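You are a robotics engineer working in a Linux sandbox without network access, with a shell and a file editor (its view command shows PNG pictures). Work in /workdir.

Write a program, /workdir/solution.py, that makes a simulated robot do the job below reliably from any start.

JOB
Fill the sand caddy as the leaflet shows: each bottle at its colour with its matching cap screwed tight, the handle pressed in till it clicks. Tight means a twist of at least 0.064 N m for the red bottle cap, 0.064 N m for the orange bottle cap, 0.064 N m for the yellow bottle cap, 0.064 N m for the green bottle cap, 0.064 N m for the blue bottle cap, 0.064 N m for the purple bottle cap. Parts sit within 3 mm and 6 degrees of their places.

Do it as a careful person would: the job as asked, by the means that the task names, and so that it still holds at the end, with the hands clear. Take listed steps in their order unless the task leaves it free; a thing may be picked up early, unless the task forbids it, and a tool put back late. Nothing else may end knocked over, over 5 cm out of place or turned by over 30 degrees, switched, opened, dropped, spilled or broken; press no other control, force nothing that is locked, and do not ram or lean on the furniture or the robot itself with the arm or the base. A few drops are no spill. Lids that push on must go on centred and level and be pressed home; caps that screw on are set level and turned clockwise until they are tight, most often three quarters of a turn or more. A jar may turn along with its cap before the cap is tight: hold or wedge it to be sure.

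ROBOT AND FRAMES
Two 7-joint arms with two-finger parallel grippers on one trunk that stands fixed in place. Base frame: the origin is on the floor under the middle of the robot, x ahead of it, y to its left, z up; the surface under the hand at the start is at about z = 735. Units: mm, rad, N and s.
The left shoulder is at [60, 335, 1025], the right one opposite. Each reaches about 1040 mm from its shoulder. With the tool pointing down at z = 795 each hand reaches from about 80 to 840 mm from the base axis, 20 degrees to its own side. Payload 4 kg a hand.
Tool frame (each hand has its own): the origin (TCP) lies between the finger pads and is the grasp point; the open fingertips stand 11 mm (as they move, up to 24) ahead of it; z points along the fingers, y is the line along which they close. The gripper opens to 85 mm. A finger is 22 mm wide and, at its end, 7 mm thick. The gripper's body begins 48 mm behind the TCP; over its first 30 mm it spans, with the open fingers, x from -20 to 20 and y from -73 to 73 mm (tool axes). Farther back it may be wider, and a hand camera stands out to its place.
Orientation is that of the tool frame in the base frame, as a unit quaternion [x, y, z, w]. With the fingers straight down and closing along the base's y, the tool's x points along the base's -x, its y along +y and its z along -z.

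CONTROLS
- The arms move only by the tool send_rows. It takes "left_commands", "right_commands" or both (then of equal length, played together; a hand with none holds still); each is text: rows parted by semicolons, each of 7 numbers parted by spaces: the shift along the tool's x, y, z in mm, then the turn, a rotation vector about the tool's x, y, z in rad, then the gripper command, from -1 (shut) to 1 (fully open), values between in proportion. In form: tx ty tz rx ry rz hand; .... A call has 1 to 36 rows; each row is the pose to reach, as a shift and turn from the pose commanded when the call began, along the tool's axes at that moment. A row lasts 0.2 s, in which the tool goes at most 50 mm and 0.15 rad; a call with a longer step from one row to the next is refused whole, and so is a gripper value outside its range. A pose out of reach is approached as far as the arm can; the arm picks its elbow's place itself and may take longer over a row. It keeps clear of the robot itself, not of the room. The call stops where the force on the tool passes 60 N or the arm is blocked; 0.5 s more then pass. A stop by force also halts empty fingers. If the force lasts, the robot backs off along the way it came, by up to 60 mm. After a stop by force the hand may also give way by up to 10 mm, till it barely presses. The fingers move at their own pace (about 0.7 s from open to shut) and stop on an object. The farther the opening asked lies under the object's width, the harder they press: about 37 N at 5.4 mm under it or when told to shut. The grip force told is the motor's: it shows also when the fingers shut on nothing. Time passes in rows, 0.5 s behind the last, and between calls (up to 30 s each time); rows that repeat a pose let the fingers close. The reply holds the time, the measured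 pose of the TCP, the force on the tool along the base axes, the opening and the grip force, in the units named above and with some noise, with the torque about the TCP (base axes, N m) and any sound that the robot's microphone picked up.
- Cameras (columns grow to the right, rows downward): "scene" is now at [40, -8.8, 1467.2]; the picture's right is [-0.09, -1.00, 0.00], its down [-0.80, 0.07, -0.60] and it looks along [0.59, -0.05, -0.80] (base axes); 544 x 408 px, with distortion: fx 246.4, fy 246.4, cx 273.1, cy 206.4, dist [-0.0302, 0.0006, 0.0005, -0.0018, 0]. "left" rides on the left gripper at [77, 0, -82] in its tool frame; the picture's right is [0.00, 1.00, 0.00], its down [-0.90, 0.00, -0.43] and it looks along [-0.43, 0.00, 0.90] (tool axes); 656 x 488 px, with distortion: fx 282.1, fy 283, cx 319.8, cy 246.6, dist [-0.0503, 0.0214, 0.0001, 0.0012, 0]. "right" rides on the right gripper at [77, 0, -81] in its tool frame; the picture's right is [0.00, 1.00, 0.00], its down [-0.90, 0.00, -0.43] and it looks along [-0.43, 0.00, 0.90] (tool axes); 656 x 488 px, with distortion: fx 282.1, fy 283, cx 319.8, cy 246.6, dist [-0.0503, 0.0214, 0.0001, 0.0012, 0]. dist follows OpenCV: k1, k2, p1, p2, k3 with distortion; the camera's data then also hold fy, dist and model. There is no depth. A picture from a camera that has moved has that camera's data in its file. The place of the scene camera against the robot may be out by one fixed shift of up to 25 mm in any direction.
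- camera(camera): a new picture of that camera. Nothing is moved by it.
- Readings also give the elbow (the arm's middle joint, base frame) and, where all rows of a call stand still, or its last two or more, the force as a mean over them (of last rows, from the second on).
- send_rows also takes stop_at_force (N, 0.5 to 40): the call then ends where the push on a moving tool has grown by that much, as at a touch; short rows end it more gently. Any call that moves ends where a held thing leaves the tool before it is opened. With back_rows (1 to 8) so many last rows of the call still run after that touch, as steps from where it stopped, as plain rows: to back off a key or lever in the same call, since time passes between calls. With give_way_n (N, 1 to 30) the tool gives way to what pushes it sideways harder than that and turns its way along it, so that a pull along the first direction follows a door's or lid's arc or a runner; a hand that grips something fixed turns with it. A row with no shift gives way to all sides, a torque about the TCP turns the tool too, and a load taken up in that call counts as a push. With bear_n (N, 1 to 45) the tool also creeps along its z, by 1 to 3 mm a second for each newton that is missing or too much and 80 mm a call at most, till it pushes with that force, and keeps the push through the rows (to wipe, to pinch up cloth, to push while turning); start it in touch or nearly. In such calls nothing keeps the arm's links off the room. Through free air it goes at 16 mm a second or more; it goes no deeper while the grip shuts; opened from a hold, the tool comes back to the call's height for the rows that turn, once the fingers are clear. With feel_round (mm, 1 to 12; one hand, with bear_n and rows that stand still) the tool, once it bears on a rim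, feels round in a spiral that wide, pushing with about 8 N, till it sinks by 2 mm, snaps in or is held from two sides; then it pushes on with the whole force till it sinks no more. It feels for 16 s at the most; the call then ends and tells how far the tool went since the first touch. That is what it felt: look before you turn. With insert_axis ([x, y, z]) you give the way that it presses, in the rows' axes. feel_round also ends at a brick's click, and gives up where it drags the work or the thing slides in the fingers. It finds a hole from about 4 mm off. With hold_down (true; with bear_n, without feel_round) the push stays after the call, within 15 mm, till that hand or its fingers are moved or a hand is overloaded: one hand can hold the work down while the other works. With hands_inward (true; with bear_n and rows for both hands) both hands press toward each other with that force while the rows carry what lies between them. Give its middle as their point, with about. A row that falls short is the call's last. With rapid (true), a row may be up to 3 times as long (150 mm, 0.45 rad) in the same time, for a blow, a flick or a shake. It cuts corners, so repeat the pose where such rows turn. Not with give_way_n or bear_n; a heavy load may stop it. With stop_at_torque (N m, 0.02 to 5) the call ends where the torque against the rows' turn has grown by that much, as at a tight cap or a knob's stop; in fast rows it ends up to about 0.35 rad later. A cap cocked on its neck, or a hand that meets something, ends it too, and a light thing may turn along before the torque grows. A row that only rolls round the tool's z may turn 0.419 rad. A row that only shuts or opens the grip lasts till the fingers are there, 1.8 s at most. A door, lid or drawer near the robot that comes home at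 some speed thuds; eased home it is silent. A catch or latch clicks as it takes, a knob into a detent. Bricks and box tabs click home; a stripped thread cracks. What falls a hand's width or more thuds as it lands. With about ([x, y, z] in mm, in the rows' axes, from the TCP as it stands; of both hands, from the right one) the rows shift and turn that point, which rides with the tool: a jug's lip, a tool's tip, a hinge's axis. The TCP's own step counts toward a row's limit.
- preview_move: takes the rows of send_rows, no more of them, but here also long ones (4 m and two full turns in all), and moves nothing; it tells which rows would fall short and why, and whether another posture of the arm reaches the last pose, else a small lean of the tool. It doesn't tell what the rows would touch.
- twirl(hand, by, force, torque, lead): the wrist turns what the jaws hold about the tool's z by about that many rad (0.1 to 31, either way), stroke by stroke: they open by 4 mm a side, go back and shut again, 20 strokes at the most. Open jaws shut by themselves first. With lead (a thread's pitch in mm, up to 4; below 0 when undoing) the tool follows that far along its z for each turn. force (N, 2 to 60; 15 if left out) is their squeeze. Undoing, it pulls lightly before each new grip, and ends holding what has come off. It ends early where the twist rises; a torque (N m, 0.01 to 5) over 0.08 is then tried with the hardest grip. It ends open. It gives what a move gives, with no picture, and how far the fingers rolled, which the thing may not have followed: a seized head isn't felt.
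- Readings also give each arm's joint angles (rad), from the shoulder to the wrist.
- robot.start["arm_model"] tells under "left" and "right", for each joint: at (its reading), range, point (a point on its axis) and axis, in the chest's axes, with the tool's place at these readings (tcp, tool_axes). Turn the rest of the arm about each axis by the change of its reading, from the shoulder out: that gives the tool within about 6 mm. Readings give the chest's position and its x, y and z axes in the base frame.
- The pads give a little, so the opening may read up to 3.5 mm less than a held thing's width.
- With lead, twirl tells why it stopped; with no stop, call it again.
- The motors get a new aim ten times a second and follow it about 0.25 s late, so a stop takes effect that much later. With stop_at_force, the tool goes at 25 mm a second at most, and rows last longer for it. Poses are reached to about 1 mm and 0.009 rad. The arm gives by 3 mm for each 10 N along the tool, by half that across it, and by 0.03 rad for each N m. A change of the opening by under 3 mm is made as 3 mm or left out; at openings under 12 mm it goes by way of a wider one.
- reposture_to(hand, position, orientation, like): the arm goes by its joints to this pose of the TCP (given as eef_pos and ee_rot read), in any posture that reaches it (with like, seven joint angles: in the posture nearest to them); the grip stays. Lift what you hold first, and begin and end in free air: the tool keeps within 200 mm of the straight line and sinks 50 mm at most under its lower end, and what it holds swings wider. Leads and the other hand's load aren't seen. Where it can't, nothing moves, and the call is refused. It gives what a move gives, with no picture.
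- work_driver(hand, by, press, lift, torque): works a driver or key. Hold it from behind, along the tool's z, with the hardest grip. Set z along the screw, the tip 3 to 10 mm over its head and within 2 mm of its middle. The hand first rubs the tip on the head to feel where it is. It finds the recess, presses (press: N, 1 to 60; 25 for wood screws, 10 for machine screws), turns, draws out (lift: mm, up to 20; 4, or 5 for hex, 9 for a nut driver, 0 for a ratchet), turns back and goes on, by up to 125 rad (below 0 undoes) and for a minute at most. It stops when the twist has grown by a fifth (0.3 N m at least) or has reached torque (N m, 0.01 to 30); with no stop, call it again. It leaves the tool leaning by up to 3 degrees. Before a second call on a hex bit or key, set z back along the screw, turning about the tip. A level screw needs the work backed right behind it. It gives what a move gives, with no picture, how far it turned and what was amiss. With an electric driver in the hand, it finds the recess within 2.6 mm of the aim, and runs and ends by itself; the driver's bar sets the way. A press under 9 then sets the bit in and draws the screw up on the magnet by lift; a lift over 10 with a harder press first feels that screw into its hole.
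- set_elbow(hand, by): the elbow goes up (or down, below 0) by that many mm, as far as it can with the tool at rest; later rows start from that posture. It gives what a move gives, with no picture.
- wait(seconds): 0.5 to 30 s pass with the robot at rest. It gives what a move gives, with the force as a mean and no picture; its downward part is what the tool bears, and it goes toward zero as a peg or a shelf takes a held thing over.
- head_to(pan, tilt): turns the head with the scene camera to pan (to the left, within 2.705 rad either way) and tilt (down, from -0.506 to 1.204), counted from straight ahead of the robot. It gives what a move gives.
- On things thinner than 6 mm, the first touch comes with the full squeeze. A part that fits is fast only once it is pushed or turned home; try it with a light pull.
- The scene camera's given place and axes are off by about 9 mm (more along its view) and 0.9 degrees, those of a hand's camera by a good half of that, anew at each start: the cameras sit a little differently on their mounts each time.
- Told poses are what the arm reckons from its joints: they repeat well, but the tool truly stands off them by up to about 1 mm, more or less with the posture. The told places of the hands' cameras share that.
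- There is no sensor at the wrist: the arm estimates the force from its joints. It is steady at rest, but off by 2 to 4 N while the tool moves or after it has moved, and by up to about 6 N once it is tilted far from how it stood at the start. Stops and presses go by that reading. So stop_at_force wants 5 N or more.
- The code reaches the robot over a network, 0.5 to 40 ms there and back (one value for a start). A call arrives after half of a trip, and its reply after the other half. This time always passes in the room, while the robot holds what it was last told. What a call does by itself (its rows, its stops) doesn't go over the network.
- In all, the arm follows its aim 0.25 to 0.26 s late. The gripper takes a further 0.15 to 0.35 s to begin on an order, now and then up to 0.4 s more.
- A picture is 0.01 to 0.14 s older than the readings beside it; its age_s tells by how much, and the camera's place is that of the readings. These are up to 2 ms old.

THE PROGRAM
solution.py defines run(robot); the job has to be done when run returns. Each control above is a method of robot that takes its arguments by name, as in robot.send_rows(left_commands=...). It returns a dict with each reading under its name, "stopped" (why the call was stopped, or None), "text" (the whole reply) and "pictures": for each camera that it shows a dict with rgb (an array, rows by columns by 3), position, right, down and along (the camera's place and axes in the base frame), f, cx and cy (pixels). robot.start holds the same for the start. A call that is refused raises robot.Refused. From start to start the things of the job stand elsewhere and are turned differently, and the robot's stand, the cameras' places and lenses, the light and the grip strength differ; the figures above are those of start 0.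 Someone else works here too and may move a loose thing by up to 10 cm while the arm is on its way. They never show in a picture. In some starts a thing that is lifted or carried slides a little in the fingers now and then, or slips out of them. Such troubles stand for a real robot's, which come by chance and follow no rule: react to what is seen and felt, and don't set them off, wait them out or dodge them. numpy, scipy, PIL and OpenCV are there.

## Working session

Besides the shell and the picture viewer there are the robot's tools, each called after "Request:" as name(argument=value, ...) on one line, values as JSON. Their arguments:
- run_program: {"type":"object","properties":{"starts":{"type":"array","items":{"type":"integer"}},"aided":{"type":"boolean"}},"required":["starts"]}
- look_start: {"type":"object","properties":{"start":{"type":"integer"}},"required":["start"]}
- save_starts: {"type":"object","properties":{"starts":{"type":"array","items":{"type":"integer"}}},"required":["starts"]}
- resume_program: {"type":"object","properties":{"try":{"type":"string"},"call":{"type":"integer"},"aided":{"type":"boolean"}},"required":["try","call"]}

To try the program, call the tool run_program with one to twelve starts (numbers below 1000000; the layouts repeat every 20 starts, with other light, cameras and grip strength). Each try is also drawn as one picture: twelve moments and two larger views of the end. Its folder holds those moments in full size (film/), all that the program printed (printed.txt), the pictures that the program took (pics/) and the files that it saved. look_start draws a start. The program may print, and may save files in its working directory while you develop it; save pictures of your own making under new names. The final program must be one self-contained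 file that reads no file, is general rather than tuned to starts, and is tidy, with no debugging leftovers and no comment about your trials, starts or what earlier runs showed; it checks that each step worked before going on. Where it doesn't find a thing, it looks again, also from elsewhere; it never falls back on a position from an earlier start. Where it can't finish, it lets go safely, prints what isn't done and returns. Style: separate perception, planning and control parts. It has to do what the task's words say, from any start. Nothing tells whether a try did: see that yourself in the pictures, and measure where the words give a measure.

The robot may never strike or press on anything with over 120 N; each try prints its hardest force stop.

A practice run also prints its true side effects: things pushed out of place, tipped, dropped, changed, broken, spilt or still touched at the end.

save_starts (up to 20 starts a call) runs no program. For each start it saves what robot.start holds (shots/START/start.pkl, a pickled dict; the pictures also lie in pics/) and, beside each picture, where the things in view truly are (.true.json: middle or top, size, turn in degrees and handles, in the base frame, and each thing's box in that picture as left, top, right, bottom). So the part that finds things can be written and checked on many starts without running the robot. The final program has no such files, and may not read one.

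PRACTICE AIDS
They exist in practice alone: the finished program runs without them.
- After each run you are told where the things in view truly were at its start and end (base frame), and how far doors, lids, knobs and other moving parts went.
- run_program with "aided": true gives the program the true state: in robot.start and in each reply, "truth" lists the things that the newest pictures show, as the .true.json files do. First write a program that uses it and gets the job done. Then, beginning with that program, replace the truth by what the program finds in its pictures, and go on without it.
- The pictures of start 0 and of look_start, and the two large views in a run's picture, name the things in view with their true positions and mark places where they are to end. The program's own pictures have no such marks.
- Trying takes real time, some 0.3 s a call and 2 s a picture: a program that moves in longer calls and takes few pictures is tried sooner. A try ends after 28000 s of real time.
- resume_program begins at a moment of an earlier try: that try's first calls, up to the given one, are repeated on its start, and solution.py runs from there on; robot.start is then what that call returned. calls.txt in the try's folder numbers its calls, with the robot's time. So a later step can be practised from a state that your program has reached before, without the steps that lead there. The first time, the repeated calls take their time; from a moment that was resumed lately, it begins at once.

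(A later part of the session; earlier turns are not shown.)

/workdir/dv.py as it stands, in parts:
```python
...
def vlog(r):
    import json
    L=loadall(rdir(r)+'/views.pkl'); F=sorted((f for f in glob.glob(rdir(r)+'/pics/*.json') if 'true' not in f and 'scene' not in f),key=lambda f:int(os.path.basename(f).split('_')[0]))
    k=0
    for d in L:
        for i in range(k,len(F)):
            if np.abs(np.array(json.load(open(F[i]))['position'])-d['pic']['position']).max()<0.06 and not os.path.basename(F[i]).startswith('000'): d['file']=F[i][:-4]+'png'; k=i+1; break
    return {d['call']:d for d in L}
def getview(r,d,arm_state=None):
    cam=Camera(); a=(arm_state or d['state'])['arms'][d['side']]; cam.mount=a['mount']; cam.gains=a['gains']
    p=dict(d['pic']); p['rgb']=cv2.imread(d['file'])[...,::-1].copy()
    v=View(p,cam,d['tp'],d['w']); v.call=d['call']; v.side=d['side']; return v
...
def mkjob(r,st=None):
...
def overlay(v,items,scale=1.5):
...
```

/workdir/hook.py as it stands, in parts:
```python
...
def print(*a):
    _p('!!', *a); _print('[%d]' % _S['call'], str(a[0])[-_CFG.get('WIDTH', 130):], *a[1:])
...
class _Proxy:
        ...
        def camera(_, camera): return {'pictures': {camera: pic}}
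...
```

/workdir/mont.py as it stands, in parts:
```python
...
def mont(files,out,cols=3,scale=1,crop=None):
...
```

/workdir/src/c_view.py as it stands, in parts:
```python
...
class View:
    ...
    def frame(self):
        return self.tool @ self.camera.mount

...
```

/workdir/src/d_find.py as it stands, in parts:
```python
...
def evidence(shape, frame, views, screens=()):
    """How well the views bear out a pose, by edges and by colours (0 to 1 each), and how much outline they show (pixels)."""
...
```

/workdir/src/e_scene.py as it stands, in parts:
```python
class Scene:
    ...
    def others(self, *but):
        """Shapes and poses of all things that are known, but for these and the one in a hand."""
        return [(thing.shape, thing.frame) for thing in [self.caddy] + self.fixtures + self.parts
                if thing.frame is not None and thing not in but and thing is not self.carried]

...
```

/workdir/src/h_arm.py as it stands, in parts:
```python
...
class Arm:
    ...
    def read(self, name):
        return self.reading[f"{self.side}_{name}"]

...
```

View /workdir/v/a.png

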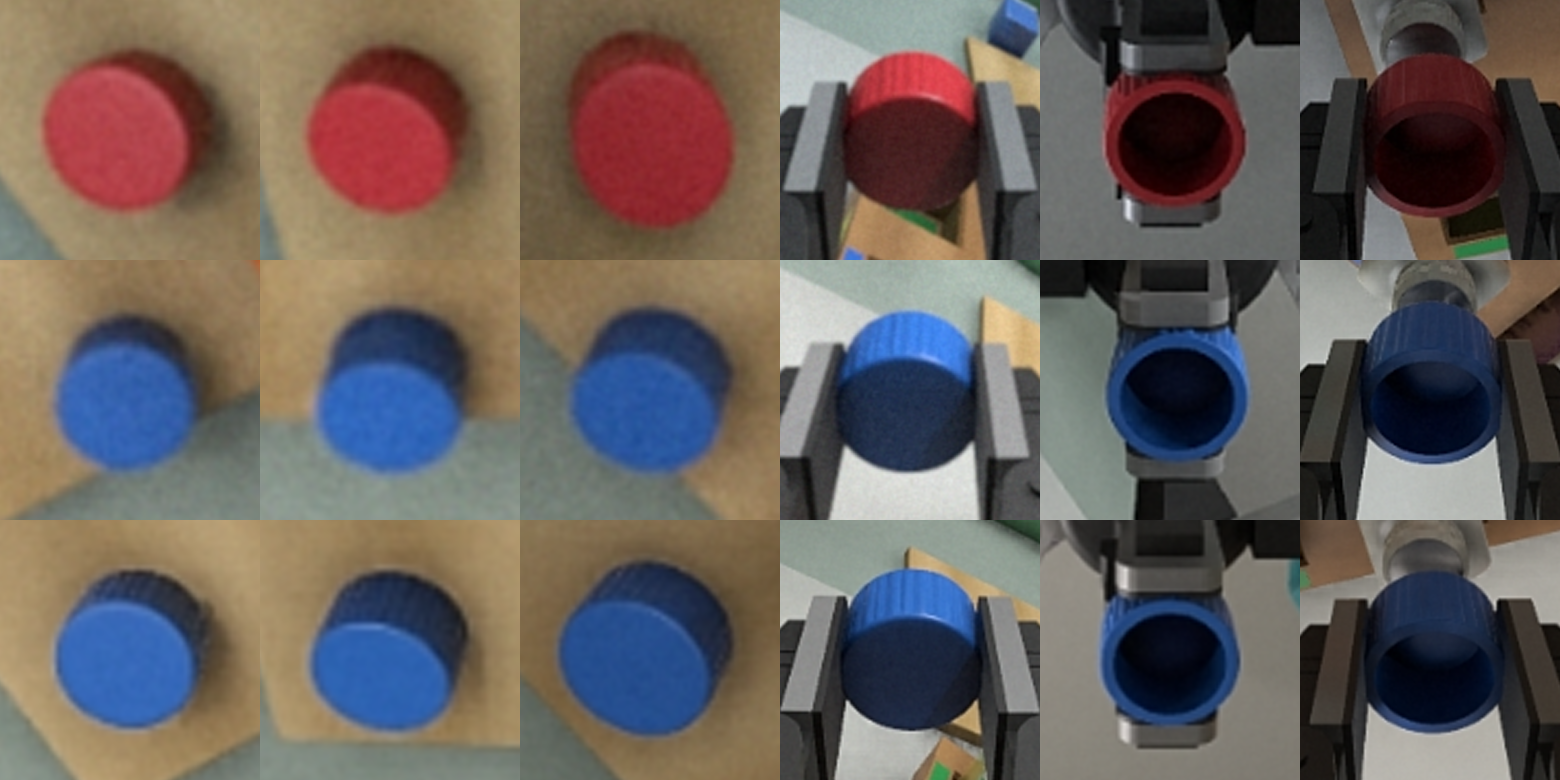

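```bash
cd /workdir; cat > q1.py <<'EOF'
exec(open('dv.py').read())
ims=[]
for r,c,name in (('014_start43',152,'orange cap'),('014_start40',146,'orange cap'),('014_start41',228,'yellow cap'),('014_start54',196,'green bottle'),('014_start41',None,'caddy'),('014_start40',444,'spoon')):
    L=vlog(r)
    if c is None: c=max(k for k in L if k<=126 and L[k]['stack'][-1]=='line_up')
    d=L[c]; v=getview(r,d); j=mkjob(r,d['state']); t=j.by[name]
    print(r,c,name,evidence(t.shape,t.frame,[v],j.scene.others(t)),t.frame[:3,3],[ (n,x['centre'],x['tilt']) for n,x in d['truth'].items() if all(w in n for w in name.split()) and ('cap' in n)==('cap' in name)], v.camera.gains)
    ims.append(overlay(v,[(t.shape,t.frame)],0.8))
mont(ims,'v/a.png',3)
EOF
OMP_NUM_THREADS=1 python q1.py; grep -n "calibrate\|find_large" runs/014_start41/log.txt | head -12 | cut -c1-170;  grep -n "calibrate\|find_large" runs/014_start4[05]/log.txt | cut -c1-170 | head -24
```

```text
014_start43 152 orange cap (np.float64(0.6831100231886341), np.float64(0.4085618303521866), np.float64(207.48925534135063)) [ 682.28 -418.87  743.69] [('orange bottle cap', [682.0, -419.0, 753.0], 0)] [0.93 0.99 1.1 ]
014_start40 146 orange cap (np.float64(0.6464996829813501), np.float64(0.36031994723352884), np.float64(212.296647010068)) [ 580.5  -336.88  744.47] [('orange bottle cap', [581.0, -336.0, 753.0], 0)] [0.96 0.99 1.06]
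014_start41 228 yellow cap (np.float64(0.13831429079013785), np.float64(0.5249350089537032), np.float64(207.67094104094764)) [ 680.65 -253.41  743.19] [('yellow bottle cap', [670.0, -257.0, 753.0], 0)] [0.99 0.98 1.03]
014_start54 196 green bottle (np.float64(0.039930671444880196), np.float64(0.5468893905015518), np.float64(502.19600303142613)) [637.97  31.01 749.72] [('green sand bottle', [608.0, -4.0, 752.0], 90)] [0.95 0.97 1.09]
014_start41 126 caddy (np.float64(0.744040762122111), np.float64(0.7064030733311477), np.float64(1400.2182554879835)) [514.96 -29.53 735.  ] [('sand caddy', [515.0, -28.0, 749.0], 0)] [1.03 0.97 1.  ]
014_start40 444 spoon (np.float64(0.16498345569317294), np.float64(0.16134086681639456), np.float64(180.95965403753056)) [583.26  -9.12 740.66] [('pink sand spoon', [581.0, -10.0, 792.0], 4)] [0.96 0.99 1.06]
2:[   9   26.5]   find_large -> caddy True [715.  -55.3 749. ] up1.00 h81 err[-0.  -7.3 -0. ] tilt0.0
3:[   9   26.5]   find_large -> leaflet False LOST cpu1.4
4:[  19   50.8]  calibrate -> left [-0.3  0.2 -1.9] [-0.1  0.8  0.5] caddy [715.7 -49.8 749. ] up1.00 h81 err[ 0.7 -1.8  0. ] tilt0.0 cpu4.1
5:[  28   72.7]   find_large -> caddy True [708.4 -53.1 749. ] up1.00 h82 err[-6.6 -5.1 -0. ] tilt0.0
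6:[  28   72.7]   find_large -> leaflet True [ 956.5 -116.5  874.3] up1.00 h11 cpu1.6
7:[  38   97.0]  calibrate -> right [ 5.7 -1.   2.1] [-0.8 -0.2  0.4] caddy [714.8 -47.8 749. ] up1.00 h81 err[-0.2  0.2  0. ] tilt0.0 cpu4.3
8:[  38   97.0]  find_large -> leaflet True [ 965.9 -117.2  874.3] up1.00 h11 cpu2.7
9:[  38   97.0]  find_large -> parts board True [ 694.5 -319.9  752. ] up1.00 h-0 cpu2.5
10:[  38   97.0]  find_large -> bottle board True [695.  164.4 739.5] up1.00 h-0 cpu1.2
48:[  95  261.9]    find_large -> caddy True [515.  -29.4 749. ] up1.00 h80 err[ 0.  -1.4 -0. ] tilt0.0 cpu2.0
58:[ 109  287.1]   find_large -> caddy True [514.8 -29.7 749. ] up1.00 h81 err[-0.2 -1.7 -0. ] tilt0.0 cpu1.1
72:[ 126  316.1]    find_large -> caddy True [514.7 -29.7 749. ] up1.00 h81 err[-0.3 -1.7 -0. ] tilt0.0 cpu1.9
runs/014_start40/log.txt:2:[   9   27.3]   find_large -> caddy False LOST true [532.  -5. 749.]
runs/014_start40/log.txt:3:[   9   27.3]   find_large -> caddy False LOST true [532.  -5. 749.]
runs/014_start40/log.txt:5:[  15   36.0]   find_large -> caddy False LOST true [532.  -5. 749.]
runs/014_start40/log.txt:6:[  15   36.0]   find_large -> caddy True [535.    5.4 749. ] up1.00 h-2 err[ 3.  10.4 -0. ] tilt0.0 cpu1.1
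runs/014_start40/log.txt:7:[  15   36.0]   find_large -> leaflet False LOST cpu1.4
runs/014_start40/log.txt:8:[  26   62.9]  calibrate -> left [  2.5  -4.3 -12.5] [-0.1  0.2 -0.4] caddy [532.5  -4.5 749. ] up1.00 h-3 err[0.5 0.5 0. ] tilt0.0 cpu5.1
runs/014_start40/log.txt:9:[  34   81.9]   find_large -> caddy True [525.7  -5.9 749. ] up1.00 h-2 err[-6.3 -0.9  0. ] tilt0.0
runs/014_start40/log.txt:10:[  34   81.9]   find_large -> leaflet True [817.1 -95.6 874.3] up1.00 h3 cpu1.8
runs/014_start40/log.txt:11:[  45  107.3]  calibrate -> right [1.6 4.2 5.9] [ 0.  -0.2  0.2] caddy [532.   -5.6 749. ] up1.00 h-3 err[ 0.  -0.6  0. ] tilt0.0 cpu4.6
runs/014_start40/log.txt:12:[  45  107.3]  find_large -> leaflet True [820.3 -95.3 874.3] up1.00 h3 cpu2.6
runs/014_start40/log.txt:13:[  45  107.3]  find_large -> parts board True [ 597.1 -269.7  752. ] up1.00 h0 cpu2.6
runs/014_start40/log.txt:14:[  45  107.3]  find_large -> bottle board True [594.9 213.6 739.5] up1.00 h-0 cpu1.8
runs/014_start45/log.txt:2:[   9   26.9]   find_large -> caddy True [601.4  34.3 749. ] up1.00 h-99 err[ 1.4  3.3 -0. ] tilt0.0
runs/014_start45/log.txt:3:[   9   26.9]   find_large -> leaflet True [889.6   4.9 874.3] up1.00 h1 cpu1.3
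runs/014_start45/log.txt:4:[  19   51.2]  calibrate -> left [-5.9  1.9 -3. ] [ 0.5  0.2 -0.1] caddy [599.2  30.8 749. ] up1.00 h-99 err[-0.8 -0.2  0. ] tilt0.0 cpu3.9
runs/014_start45/log.txt:5:[  28   73.2]   find_large -> caddy False [599.2  30.8 749. ] up1.00 h-99 err[-0.8 -0.2  0. ] tilt0.0 cpu1.1
runs/014_start45/log.txt:6:[  28   73.2]   find_large -> caddy False [599.2  30.8 749. ] up1.00 h-99 err[-0.8 -0.2  0. ] tilt0.0 cpu1.1
runs/014_start45/log.txt:8:[  34   82.3]   find_large -> caddy False [599.2  30.8 749. ] up1.00 h-99 err[-0.8 -0.2  0. ] tilt0.0 cpu1.0
runs/014_start45/log.txt:9:[  34   82.3]   find_large -> caddy True [593.8  28.4 749. ] up1.00 h-98 err[-6.2 -2.6 -0. ] tilt0.0 cpu1.1
runs/014_start45/log.txt:10:[  44  105.5]  calibrate -> right [  2.4   3.5 -10.4] [-0.4 -0.7  0.2] caddy [598.7  31.3 749. ] up1.00 h-99 err[-1.3  0.3  0. ] tilt0.0 cpu3.
runs/014_start45/log.txt:11:[  44  105.5]  find_large -> leaflet True [891.1   2.5 874.3] up1.00 h2 cpu2.4
runs/014_start45/log.txt:12:[  44  105.5]  find_large -> parts board True [ 644.3 -219.6  752. ] up1.00 h0 cpu2.4
runs/014_start45/log.txt:13:[  44  105.5]  find_large -> bottle board True [645.  264.4 739.5] up1.00 h0 cpu1.8
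```

View /workdir/v/a.png

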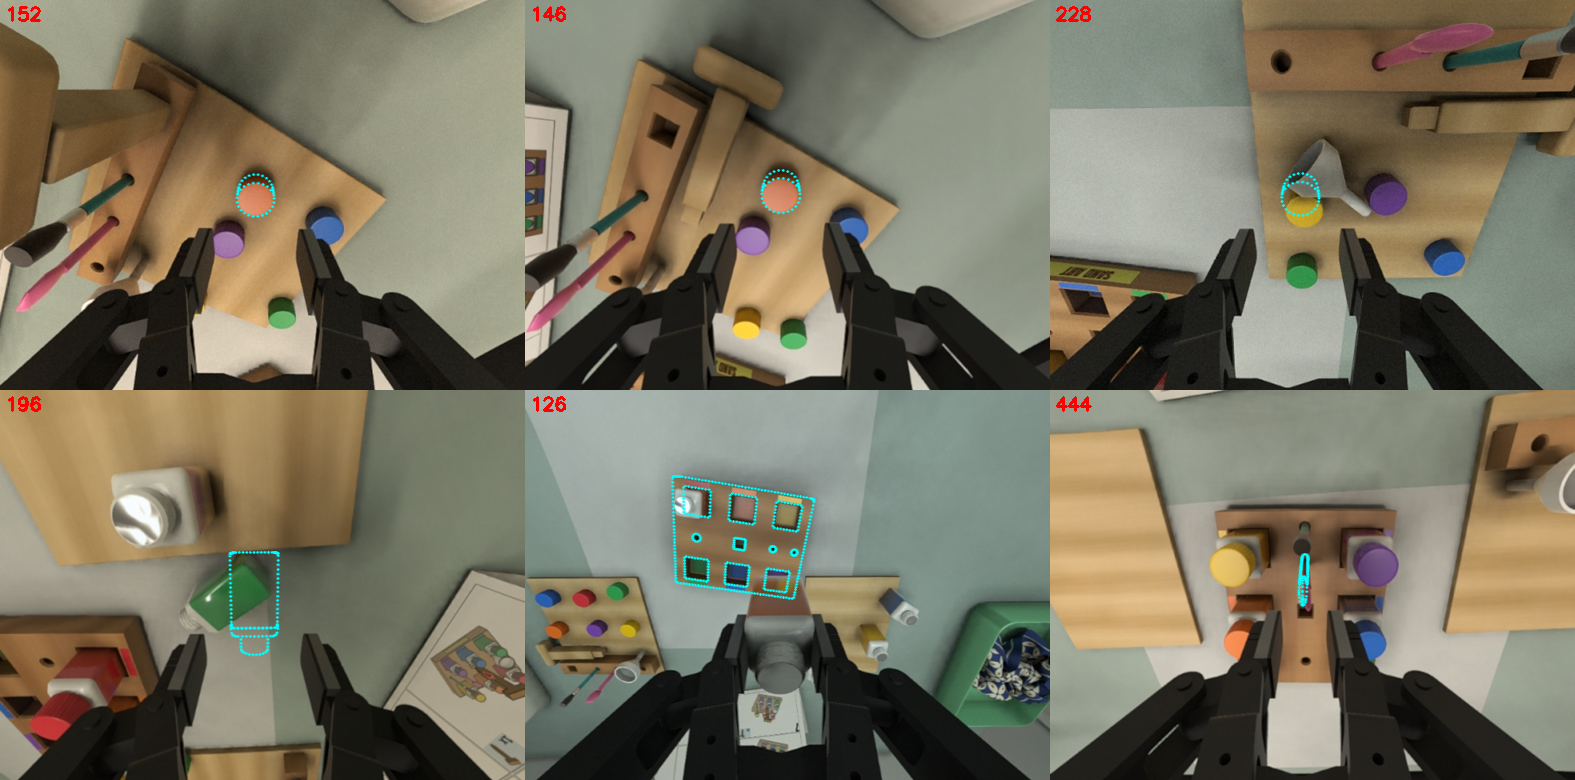

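```bash
cd /workdir; ls; wc -l src/*.py; cat build.sh; ls runs | tail -20
```

```text
COL.pkl
FIX.pkl
FIX0.pkl
FIX1.pkl
M0.pkl
MO.pkl
TR.pkl
__pycache__
bak
build.sh
cfg.py
dev0.py
dev1.py
dev2.py
dv.py
e1.py
ed.py
hook.py
lib0.py
lib1.py
mont.py
o0
o1
pics
q1.py
q2.py
runs
shots
solution.py
src
start0
t1.py
t2.py
t3.py
v
  217 src/a_geom.py
  109 src/b_parts.py
   96 src/b_things.py
  209 src/c_view.py
  173 src/d_find.py
  154 src/e_scene.py
   73 src/f_kin.py
  292 src/g_plan.py
  107 src/h_arm.py
  432 src/i_job.py
   57 src/kin.py
 1919 total
#!/bin/bash
# build.sh [devfile]  -> solution.py
cd /workdir; cat src/[a-y]_*.py > solution.py; for f in "$@"; do cat $f >> solution.py; done; python -m py_compile solution.py && wc -l solution.py
010_start29
010_start31
010_start32
010_start33
010_start35
010_start38
011_start0
011_start4
011_start5
012_start4
013_start4
014_start40
014_start41
014_start42
014_start43
014_start45
014_start49
014_start54
014_start57
014_start59
```

```bash
cd /workdir; cat src/a_geom.py src/b_parts.py src/b_things.py
```

```text
import collections
import functools
import itertools

import cv2
import numpy as np
from scipy.optimize import least_squares, linear_sum_assignment
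from scipy.spatial import ConvexHull
from scipy.spatial.transform import Rotation

# ======================================================================
# Geometry. Poses are 4x4 matrices; lengths are mm, angles rad.
# ======================================================================

X, Y, Z = np.eye(3)


def pose(position=(0, 0, 0), rotation=None):
    result = np.eye(4)
    result[:3, 3] = position
    if rotation is not None:
        result[:3, :3] = rotation
    return result


def rot(vector):
    return cv2.Rodrigues(np.asarray(vector, float))[0]


def rotvec(matrix):
    return Rotation.from_matrix(matrix[:3, :3]).as_rotvec()


def shift(x=0.0, y=0.0, z=0.0):
    return pose((x, y, z))


def turn(axis, angle):
    return pose(rotation=rot(np.asarray(axis, float) * angle))


def inverse(frame):
    return pose(-frame[:3, :3].T @ frame[:3, 3], frame[:3, :3].T)


def apply(frame, points):
    return np.asarray(points, float) @ frame[:3, :3].T + frame[:3, 3]


def unit(vectors):
    vectors = np.asarray(vectors, float)
    return vectors / np.maximum(np.linalg.norm(vectors, axis=-1, keepdims=True), 1e-9)


def heading(frame):
    return float(np.arctan2(frame[1, 0], frame[0, 0]))


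def wrap(angle, period=2 * np.pi):
    return (angle + period / 2) % period - period / 2


def tilt(frame):
    """How far a frame's z leans from the plumb line, whichever way up it is."""
    return float(np.arccos(min(1.0, abs(frame[2, 2]))))


def angle_between(a, b):
    return float(np.arccos(np.clip(unit(a) @ unit(b), -1, 1)))


def swing(a, b):
    """The smallest rotation that takes direction a to direction b."""
    axis = np.cross(unit(a), unit(b))
    if np.linalg.norm(axis) < 1e-9:
        axis = np.cross(a, X if abs(unit(a)[0]) < 0.9 else Y)
    return rot(unit(axis) * angle_between(a, b))


def blend(a, b, share):
    return pose(a[:3, 3] + share * (b[:3, 3] - a[:3, 3]),
                a[:3, :3] @ rot(share * rotvec(inverse(a) @ b)))


def block(xs, ys, zs, bevel=0.0):
    """Corner points of a box between the given bounds, its edges rounded by bevel."""
    low, high = np.array([xs, ys, zs], float).T
    signs = np.array(list(itertools.product((-1, 1), repeat=3)))
    corners = (low + high) / 2 + signs * ((high - low) / 2 - bevel)
    if not bevel:
        return corners
    ways = unit([w for w in itertools.product((0, 1), repeat=3) if any(w)])
    return (corners[:, None] + bevel * signs[:, None] * ways).reshape(-1, 3)


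def ring(radius, z=0.0, x=0.0, y=0.0, count=24):
    angles = np.arange(count) * 2 * np.pi / count
    radius = radius * (1 + (np.pi / count) ** 2 / 3)
    return np.c_[x + radius * np.cos(angles), y + radius * np.sin(angles), np.full(count, z)]


def lathe(*profile, count=24):
    """Points of a solid of revolution about z, from (radius, height) pairs."""
    return np.vstack([ring(radius, z, count=count) for radius, z in profile])


def rectangle(x, y, half_x, half_y, z):
    return np.array([[x + a * half_x, y + b * half_y, z] for a, b in ((-1, -1), (1, -1), (1, 1), (-1, 1))])


def along_line(a, b, spacing):
    count = max(1, int(round(np.linalg.norm(b - a) / spacing)))
    return a + ((np.arange(count) + 0.5) / count)[:, None] * (b - a)


class Solid:
    """A convex piece of a thing: its bounding planes and points spread over its edges and faces."""

    def __init__(self, points, colour=None, spacing=3.0, crease=0.9):
        hull = ConvexHull(points)
        self.colour = colour
        self.corners = hull.points[hull.vertices]
        _, first = np.unique(hull.equations.round(4), axis=0, return_index=True)
        self.planes = hull.equations[first]
        self.low, self.high = self.corners.min(0), self.corners.max(0)
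        edges, faces = [], []
        for i, (triangle, neighbours) in enumerate(zip(hull.simplices, hull.neighbors)):
            normal = hull.equations[i, :3]
            for k, j in enumerate(neighbours):
                bend = angle_between(normal, hull.equations[j, :3])
                if j > i and bend > 1e-3:
                    a, b = hull.points[np.delete(triangle, k)]
                    spots = along_line(a, b, spacing)
                    rest = [*unit(b - a), *normal, *hull.equations[j, :3], bend > crease,
                            np.linalg.norm(b - a) / len(spots)]
                    edges += [[*spot, *rest] for spot in spots]
            a, b, c = hull.points[triangle]
            faces.append([*a, *b, *c, *normal, np.linalg.norm(np.cross(b - a, c - a)) / 2])
        self.edges = np.array(edges)
        faces = np.array(faces)
        area = np.cumsum(faces[:, 12])
        index = np.arange(max(12, int(area[-1] / (2.5 * spacing ** 2)))) + 0.5
        chosen = faces[np.searchsorted(area, index / len(index) * area[-1])]
        u, v = np.sqrt(index * 0.7548777 % 1)[:, None], (index * 0.5698403 % 1)[:, None]
        self.skin = (1 - u) * chosen[:, 0:3] + u * (1 - v) * chosen[:, 3:6] + u * v * chosen[:, 6:9]
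        self.skin_normals = chosen[:, 9:12]

    def distance(self, points):
        """Distance of points from the piece, below zero inside it; too small near its corners."""
        return (points @ self.planes[:, :3].T + self.planes[:, 3]).max(-1)

    def hides(self, eye, points, margin):
        """Which sight lines from eye to the points pass through the piece, grown by margin."""
        start = self.planes[:, :3] @ eye + self.planes[:, 3] - margin
        rate = (points - eye) @ self.planes[:, :3].T
        cut = -start / np.where(np.abs(rate) < 1e-9, 1e-9, rate)
        enter = np.where(rate < 0, cut, 0).max(1)
        leave = np.where(rate >= 0, cut, 1).min(1)
        return enter < leave


def mark(outline, normal=Z, spacing=3.0):
    """Edge points along a closed outline that is drawn on, or cut into, a face."""
    rows = []
    for a, b in zip(outline, np.roll(outline, -1, axis=0)):
        spots = along_line(a, b, spacing)
        rest = [*unit(b - a), *normal, *normal, True, np.linalg.norm(b - a) / len(spots)]
        rows += [[*spot, *rest] for spot in spots]
    return np.array(rows)


class Shape:
    """A rigid thing's form: convex solids, with marks and coloured patches on them."""

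    def __init__(self, solids, marks=(), patches=()):
        self.solids = solids
        self.edges = np.vstack([solid.edges for solid in solids] + list(marks))
        self.corners = np.vstack([solid.corners for solid in solids])
        self.centre = (self.corners.max(0) + self.corners.min(0)) / 2
        self.radius = np.linalg.norm(self.corners - self.centre, axis=1).max()
        self.hull = np.vstack([solid.skin for solid in solids] + [solid.edges[::3, 0:3] for solid in solids])
        self.core = np.vstack([solid.skin - 2.5 * solid.skin_normals for solid in solids])
        self.paint = {}
        faces = [(solid.colour, solid.skin, solid.skin_normals) for solid in solids if solid.colour]
        for colour, points, normals in faces + [(colour, points, points * 0 + Z) for colour, points in patches]:
            bare = np.c_[points, normals][self.distance(points + 0.5 * normals) > 0]
            self.paint[colour] = np.vstack([self.paint.get(colour, np.zeros((0, 6))), bare])

    def distance(self, points):
        return np.min([solid.distance(points) for solid in self.solids], axis=0)

    def hides(self, eye, points, margin):
        return np.any([solid.hides(eye, points, margin) for solid in self.solids], axis=0)

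    def resting(self, rotation):
        """The pose in which the shape, so turned, touches the plane z = 0."""
        return shift(z=-apply(rotation, self.corners)[:, 2].min()) @ rotation

    def outline(self, eye):
        """Points, directions and lengths of the edges that show from eye, in the thing's frame."""
        sight = unit(eye - self.edges[:, 0:3])
        first = (sight * self.edges[:, 6:9]).sum(1)
        second = (sight * self.edges[:, 9:12]).sum(1)
        shown = (first * second < 0) | ((self.edges[:, 12] > 0) & (np.minimum(first, second) > 0.12))
        edges = self.edges[shown]
        edges = edges[~self.hides(eye, edges[:, 0:3] + 0.3 * sight[shown], -0.05)]
        return edges[:, 0:3], edges[:, 3:6], edges[:, 13]


def overlap(shape, frame, others):
    """The share of a shape's body that lies inside other things."""
    inside = np.zeros(len(shape.core), bool)
    for other, place in others:
        relative = inverse(place) @ frame
        if np.linalg.norm(apply(relative, shape.centre) - other.centre) < shape.radius + other.radius:
            inside |= other.distance(apply(relative, shape.core)) < 0
    return inside.mean()


# ======================================================================
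# The parts of the kit and the hand. Each thing's origin is the middle of its foot.
# ======================================================================

TABLE_Z = 735.0
BOARD = 9.0
RACK_FLOOR = 750.0
CADDY_TOP = 28.0
POCKETS = {"red": (-66, 52), "orange": (0, 52), "yellow": (66, 52),
           "green": (-66, -52), "blue": (0, -52), "purple": (66, -52)}


def caddy_shape():
    marks = [mark(ring(6.1, CADDY_TOP, -66, count=12)), mark(rectangle(0, 0, 8.6, 8.6, CADDY_TOP)),
             mark(ring(4.9, CADDY_TOP, 52, count=12)), mark(ring(4.9, CADDY_TOP, 86, count=12))]
    marks += [mark(rectangle(x, y, 19, 19, CADDY_TOP), spacing=5) for x, y in POCKETS.values()]
    tabs = [(colour, along_line(*rectangle(x, 76 * np.sign(y), 14, 0, CADDY_TOP)[:2], 7)) for colour, (x, y) in POCKETS.items()]
    strips = [("wood", along_line(*rectangle(0, y, 90, 0, CADDY_TOP)[:2], 30)) for y in (-21, 21)]
    return Shape([Solid(block((-100, 100), (-81, 81), (0, CADDY_TOP)), None, 5)], marks, tabs + strips)


def bottle_shape():
    shoulder = np.maximum(block((-17, 17), (-17, 17), (48, 59.5), 3.8), (-17, -17, 52))
    return Shape([Solid(block((-16.2, 16.2), (-16.2, 16.2), (0, 52)), "sand"), Solid(shoulder, "white"),
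                  Solid(lathe((10.6, 59.5), (10.6, 75.5)), "white")], [mark(ring(9.4, 75.5))])


def cap_shape(colour):
    return Shape([Solid(lathe((14.3, 0), (14.3, 18)), colour)], [mark(ring(12, 0), -Z)])


def funnel_shape():
    return Shape([Solid(lathe((4, 0), (4, 31), count=12), "white"),
                  Solid(lathe((5, 30), (20, 50), (20, 64)), "white")], [mark(ring(18, 64))])


def spoon_shape():
    bowl = lathe((3, 73), (7, 77), (9, 86), (7.5, 96), (0.5, 101), count=8) * (1, 0.3, 1)
    return Shape([Solid(lathe((3, 0), (3, 75), count=12), "pink"), Solid(bowl, "pink")])


def brush_shape():
    return Shape([Solid(lathe((3, 0), (3, 70), count=12), "teal"),
                  Solid(lathe((3.4, 70), (3.4, 84), count=12)),
                  Solid(lathe((3.4, 84), (5.3, 94), (5, 104), count=12), "black")])


def handle_shape():
    return Shape([Solid(block((-7, 7), (-7, 7), (0, 19)), "wood"),
                  Solid(block((-9.6, 9.6), (-9.6, 9.6), (18.6, 107)), "wood"),
                  Solid(block((-27.3, 27.3), (-9.2, 9.2), (106.3, 123.2), 2.7), "wood")])


def bottle_board_shape():
    return Shape([Solid(block((-115, 115), (-85, 85), (0, BOARD)), "wood", 8)])


def parts_board_shape():
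    """The board for the small parts, with the rack along its back."""
    top = BOARD + 25
    marks = [mark(ring(5.4, top, 75, 75, count=12)), mark(rectangle(75, -72, 8.3, 8.3, top))]
    return Shape([Solid(block((-115, 115), (-100, 100), (0, BOARD)), "wood", 8),
                  Solid(block((60, 90), (-95, 95), (BOARD, top)), "wood", 6)], marks)


def leaflet_shape():
    """The leaflet leans back; its foot is its front edge. Its panels and its plan of the caddy serve as marks."""
    sheet = shift(z=4) @ turn(Y, -np.pi / 3)
    lines = [rectangle(95.5, 0, 87.5, 201, 0), rectangle(95.5, 0, 87.5, 67, 0), rectangle(95.5, 0, 0.01, 201, 0),
             rectangle(45, -134, 34, 42, 0)]
    patches = [("wood", [(x, y, 0) for x in (31, 59) for y in range(-170, -95, 12)]),
               ("white", [(x, y, 0) for x in (31, 59) for y in (-190, -78, 85, 185)])]
    return Shape([Solid(apply(sheet, block((0, 320), (-210.6, 210.6), (-3, 0))), None, 12)],
                 [mark(apply(sheet, line), sheet[:3, 2], 12) for line in lines],
                 [(colour, apply(sheet, points)) for colour, points in patches])


def tip_reach(opening):
    """How far the fingertips stand ahead of the TCP."""
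    return float(np.sqrt(57.5 ** 2 - (opening / 2 - 5.7) ** 2)) - 33.0


def finger_parts(opening):
    """Corner points of the pads, the links and the palm at an opening, in the tool's frame."""
    y, tip = opening / 2, tip_reach(opening)
    crank = 0.8 * (1 - opening / 85)
    knuckle = (30.6 + 31.5 * np.cos(crank) + 4.1 * np.sin(crank), -83.5 + 31.5 * np.sin(crank) - 4.1 * np.cos(crank))

    def bar(half_width, radius, *joints):
        return [(x, a + radius * np.cos(t), b + radius * np.sin(t))
                for x in (-half_width, half_width) for a, b in joints for t in np.arange(8) * np.pi / 4]

    inner, outer = (y + 7.5, tip - 44.5), (y + 25.5, tip - 51)
    pad = [(x, y + a, tip + b) for x in (-11, 11) for a, b in ((0, 0), (7, 0), (12, -20), (14, -38), (0, -38))]
    parts = [pad, bar(13.5, 6, inner, outer), bar(19.5, 6.5, inner, (13.2, -77.5)),
             bar(13.5, 6.5, outer, knuckle, (30.6, -83.5))]
    palm = block((-20, 20), (-38, 38), (-103, -66))
    return [np.array(part) * (1, side, 1) for part in parts for side in (1, -1)] + [palm]


@functools.lru_cache(32)
def hand_shape(opening):
    """The gripper with its camera and the wrist behind it, for a whole number of mm of opening."""
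    camera = np.vstack([block((62, 96), (-17, 17), (-116, -83)), block((30, 35), (-6, 6), (-126, -114))])
    bulk = [lathe((38, -102), (46, -300), count=12), camera, block((30, 76), (-46, 46), (-173, -131)),
            block((-53, -19), (-19, 19), (-119, -83))]
    return Shape([Solid(part, spacing=4) for part in finger_parts(opening)] + [Solid(part, spacing=8) for part in bulk])


# A way to hold a thing: the tool's pose in the thing's frame, the width between the pads, and how poor a choice it is.
Hold = collections.namedtuple("Hold", "tool width cost")


def holds(point, width, depth, leans, cost=0.0, closing=Y, coming=-Z):
    """Holds on a point that lies depth ahead of the TCP, with the tool leaning about its closing line by degrees."""
    axes = np.array([np.cross(closing, coming), closing, coming]).T
    return [Hold(pose(point, axes) @ turn(Y, np.radians(lean)) @ shift(z=-depth), width, cost)
            for lean in sorted({*leans, *(-lean for lean in leans)}, key=abs)]


def any_heading(rotation):
    return [(turn(Z, (k - 0.5) * np.pi / 2) @ rotation, np.pi / 2) for k in range(4)]


class Thing:
    """A thing on the table: what is known of it beforehand, and where it is thought to be.

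    rests are the ways it can lie, each with the range of headings to try; it looks and serves the same after
    each of `turns` equal turns about its z. The first of its holds is the one from straight above.
    goal is its pose in the caddy, reached by going down by depth.
    """

    def __init__(self, name, shape, rests, turns=1, ways=(), goal=None, depth=0.0):
        self.name, self.shape, self.rests, self.holds = name, shape, rests, ways
        self.twins = [turn(Z, 2 * np.pi * k / turns) for k in range(turns)]
        self.goal, self.depth = goal, depth
        self.frame = self.last_place = None
        self.placed = False

    def lose(self, place=None):
        """Forget the pose, but not whereabouts the thing was."""
        if place is not None or self.frame is not None:
            self.last_place = self.frame[:3, 3] if place is None else place
        self.frame, self.placed = None, False

    def move_to(self, frame):
        """Take a new pose; a round thing is rolled so that its y lies level."""
        if len(self.twins) > 4:
            level = np.cross(Z, frame[:3, 2]) if tilt(frame) > 0.3 else Y
            local = level @ frame[:3, :3]
            frame = frame @ turn(Z, np.arctan2(-local[0], local[1]))
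        self.frame = frame


class Bottle(Thing):
    def __init__(self, colour, shape):
        ways = (holds((0, 0, 46), 34, 16, (0, 10, 20, 30)) + holds((0, 0, 44), 34, 10, (40, 50, 60), 0.1) +
                holds((0, 0, 34), 34, 12, (60, 75, 90, 105), 0.1) + holds((0, 0, 19), 34, 14, (75, 90, 105, 120), 0.1))
        super().__init__(f"{colour} bottle", shape, [(np.eye(4), np.pi / 2)] + any_heading(turn(X, np.pi / 2)), 4, ways,
                         shift(*POCKETS[colour], 7), 21)
        self.colour = colour
        self.votes = None


class Cap(Thing):
    SET_ON, TIGHT = 67.4, 61.3

    def __init__(self, bottle):
        ways = (holds((0, 0, 9), 28.6, 18, (0,)) + holds((0, 0, 10), 28.6, 18.5, (12, 24), 0.1) + holds((0, 0, 11), 28.6, 21, (40,), 0.3) +
                holds((0, 0, 9), 28.6, 18, (90, 140, 155, 180), 0.1))
        rests = [(np.eye(4), 0), (turn(Y, np.pi), 0), (turn(Y, np.pi / 2), np.pi)]
        super().__init__(f"{bottle.colour} cap", cap_shape(bottle.colour), rests, 24, ways,
                         bottle.goal @ shift(z=self.SET_ON), 8)
        self.bottle = bottle


def stick(name, shape, turns, x, height, width):
    """The brush or the spoon, held by its rod just under its head."""
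    ways = (holds((0, 0, height), width, 8, (0, 10, 20, 30)) + holds((0, 0, height - 8), 6, 20, (45, 60, 75, 90), 0.3) +
            holds((0, 0, height - 12), 6, 20, (45, 60, 75, 90), 0.4, X) + holds((0, 0, 28), 6, 21, (75, 90, 105), 0.2) +
            holds((0, 0, 28), 6, 21, (75, 90, 105), 0.2, X))
    return Thing(name, shape, [(np.eye(4), np.pi * (turns == 2))] + any_heading(turn(X, np.pi / 2)), turns, ways,
                 shift(x, 0, 7), 21)


def funnel():
    ways = (holds((0, 0, 57), 40, 13, (0, 10, 20, 30)) + holds((0, 0, 57), 40, 14, (45, 60, 75, 90, 105), 0.1) +
            holds((0, 0, 53), 40, 14, (60, 75, 90), 0.15) + holds((0, 0, 18), 8, 20, (60, 75, 90, 120, 150), 0.6) +
            holds((0, 0, 57), 40, 16, (150, 180), 0.3))
    rests = [(np.eye(4), 0), (turn(Y, np.pi), 0)] + any_heading(turn(Y, 1.1)) + any_heading(turn(Y, 1.4))
    return Thing("funnel", funnel_shape(), rests, 24, ways, shift(-66, 0, 7), 21)


def handle():
    ways = holds((0, 0, 114), 20, 11, (0, 12, 25)) + holds((0, 0, 114), 54.6, 14, (0, 15, 30, 45, 60, 75, 90), 0.3, X)
    for height in (32, 46, 60, 74, 88):
        ways += holds((0, 0, height), 19.2, 19, (60, 75, 90, 105, 120), abs(height - 68) / 120, X)
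    ways += holds((0, 0, 85), 19.2, 15, (45,), 0.3, X) + holds((0, 0, 7), 14, 19, (75, 90, 105), 0.8, X)
    ways += holds((0, 0, 50), 19.2, 14, (150, 180), 0.3)
    for closing, coming in itertools.product((Z, -Z), (Y, -Y)):
        ways += holds((22, 0, 114.7), 17, 18, (0, 15), 0.9, closing, coming)
    rests = [(np.eye(4), np.pi), (turn(X, np.pi), np.pi)] + any_heading(turn(X, np.pi / 2))
    return Thing("handle", handle_shape(), rests, 2, ways, shift(0, 0, CADDY_TOP - 18.6), 18.6)
```

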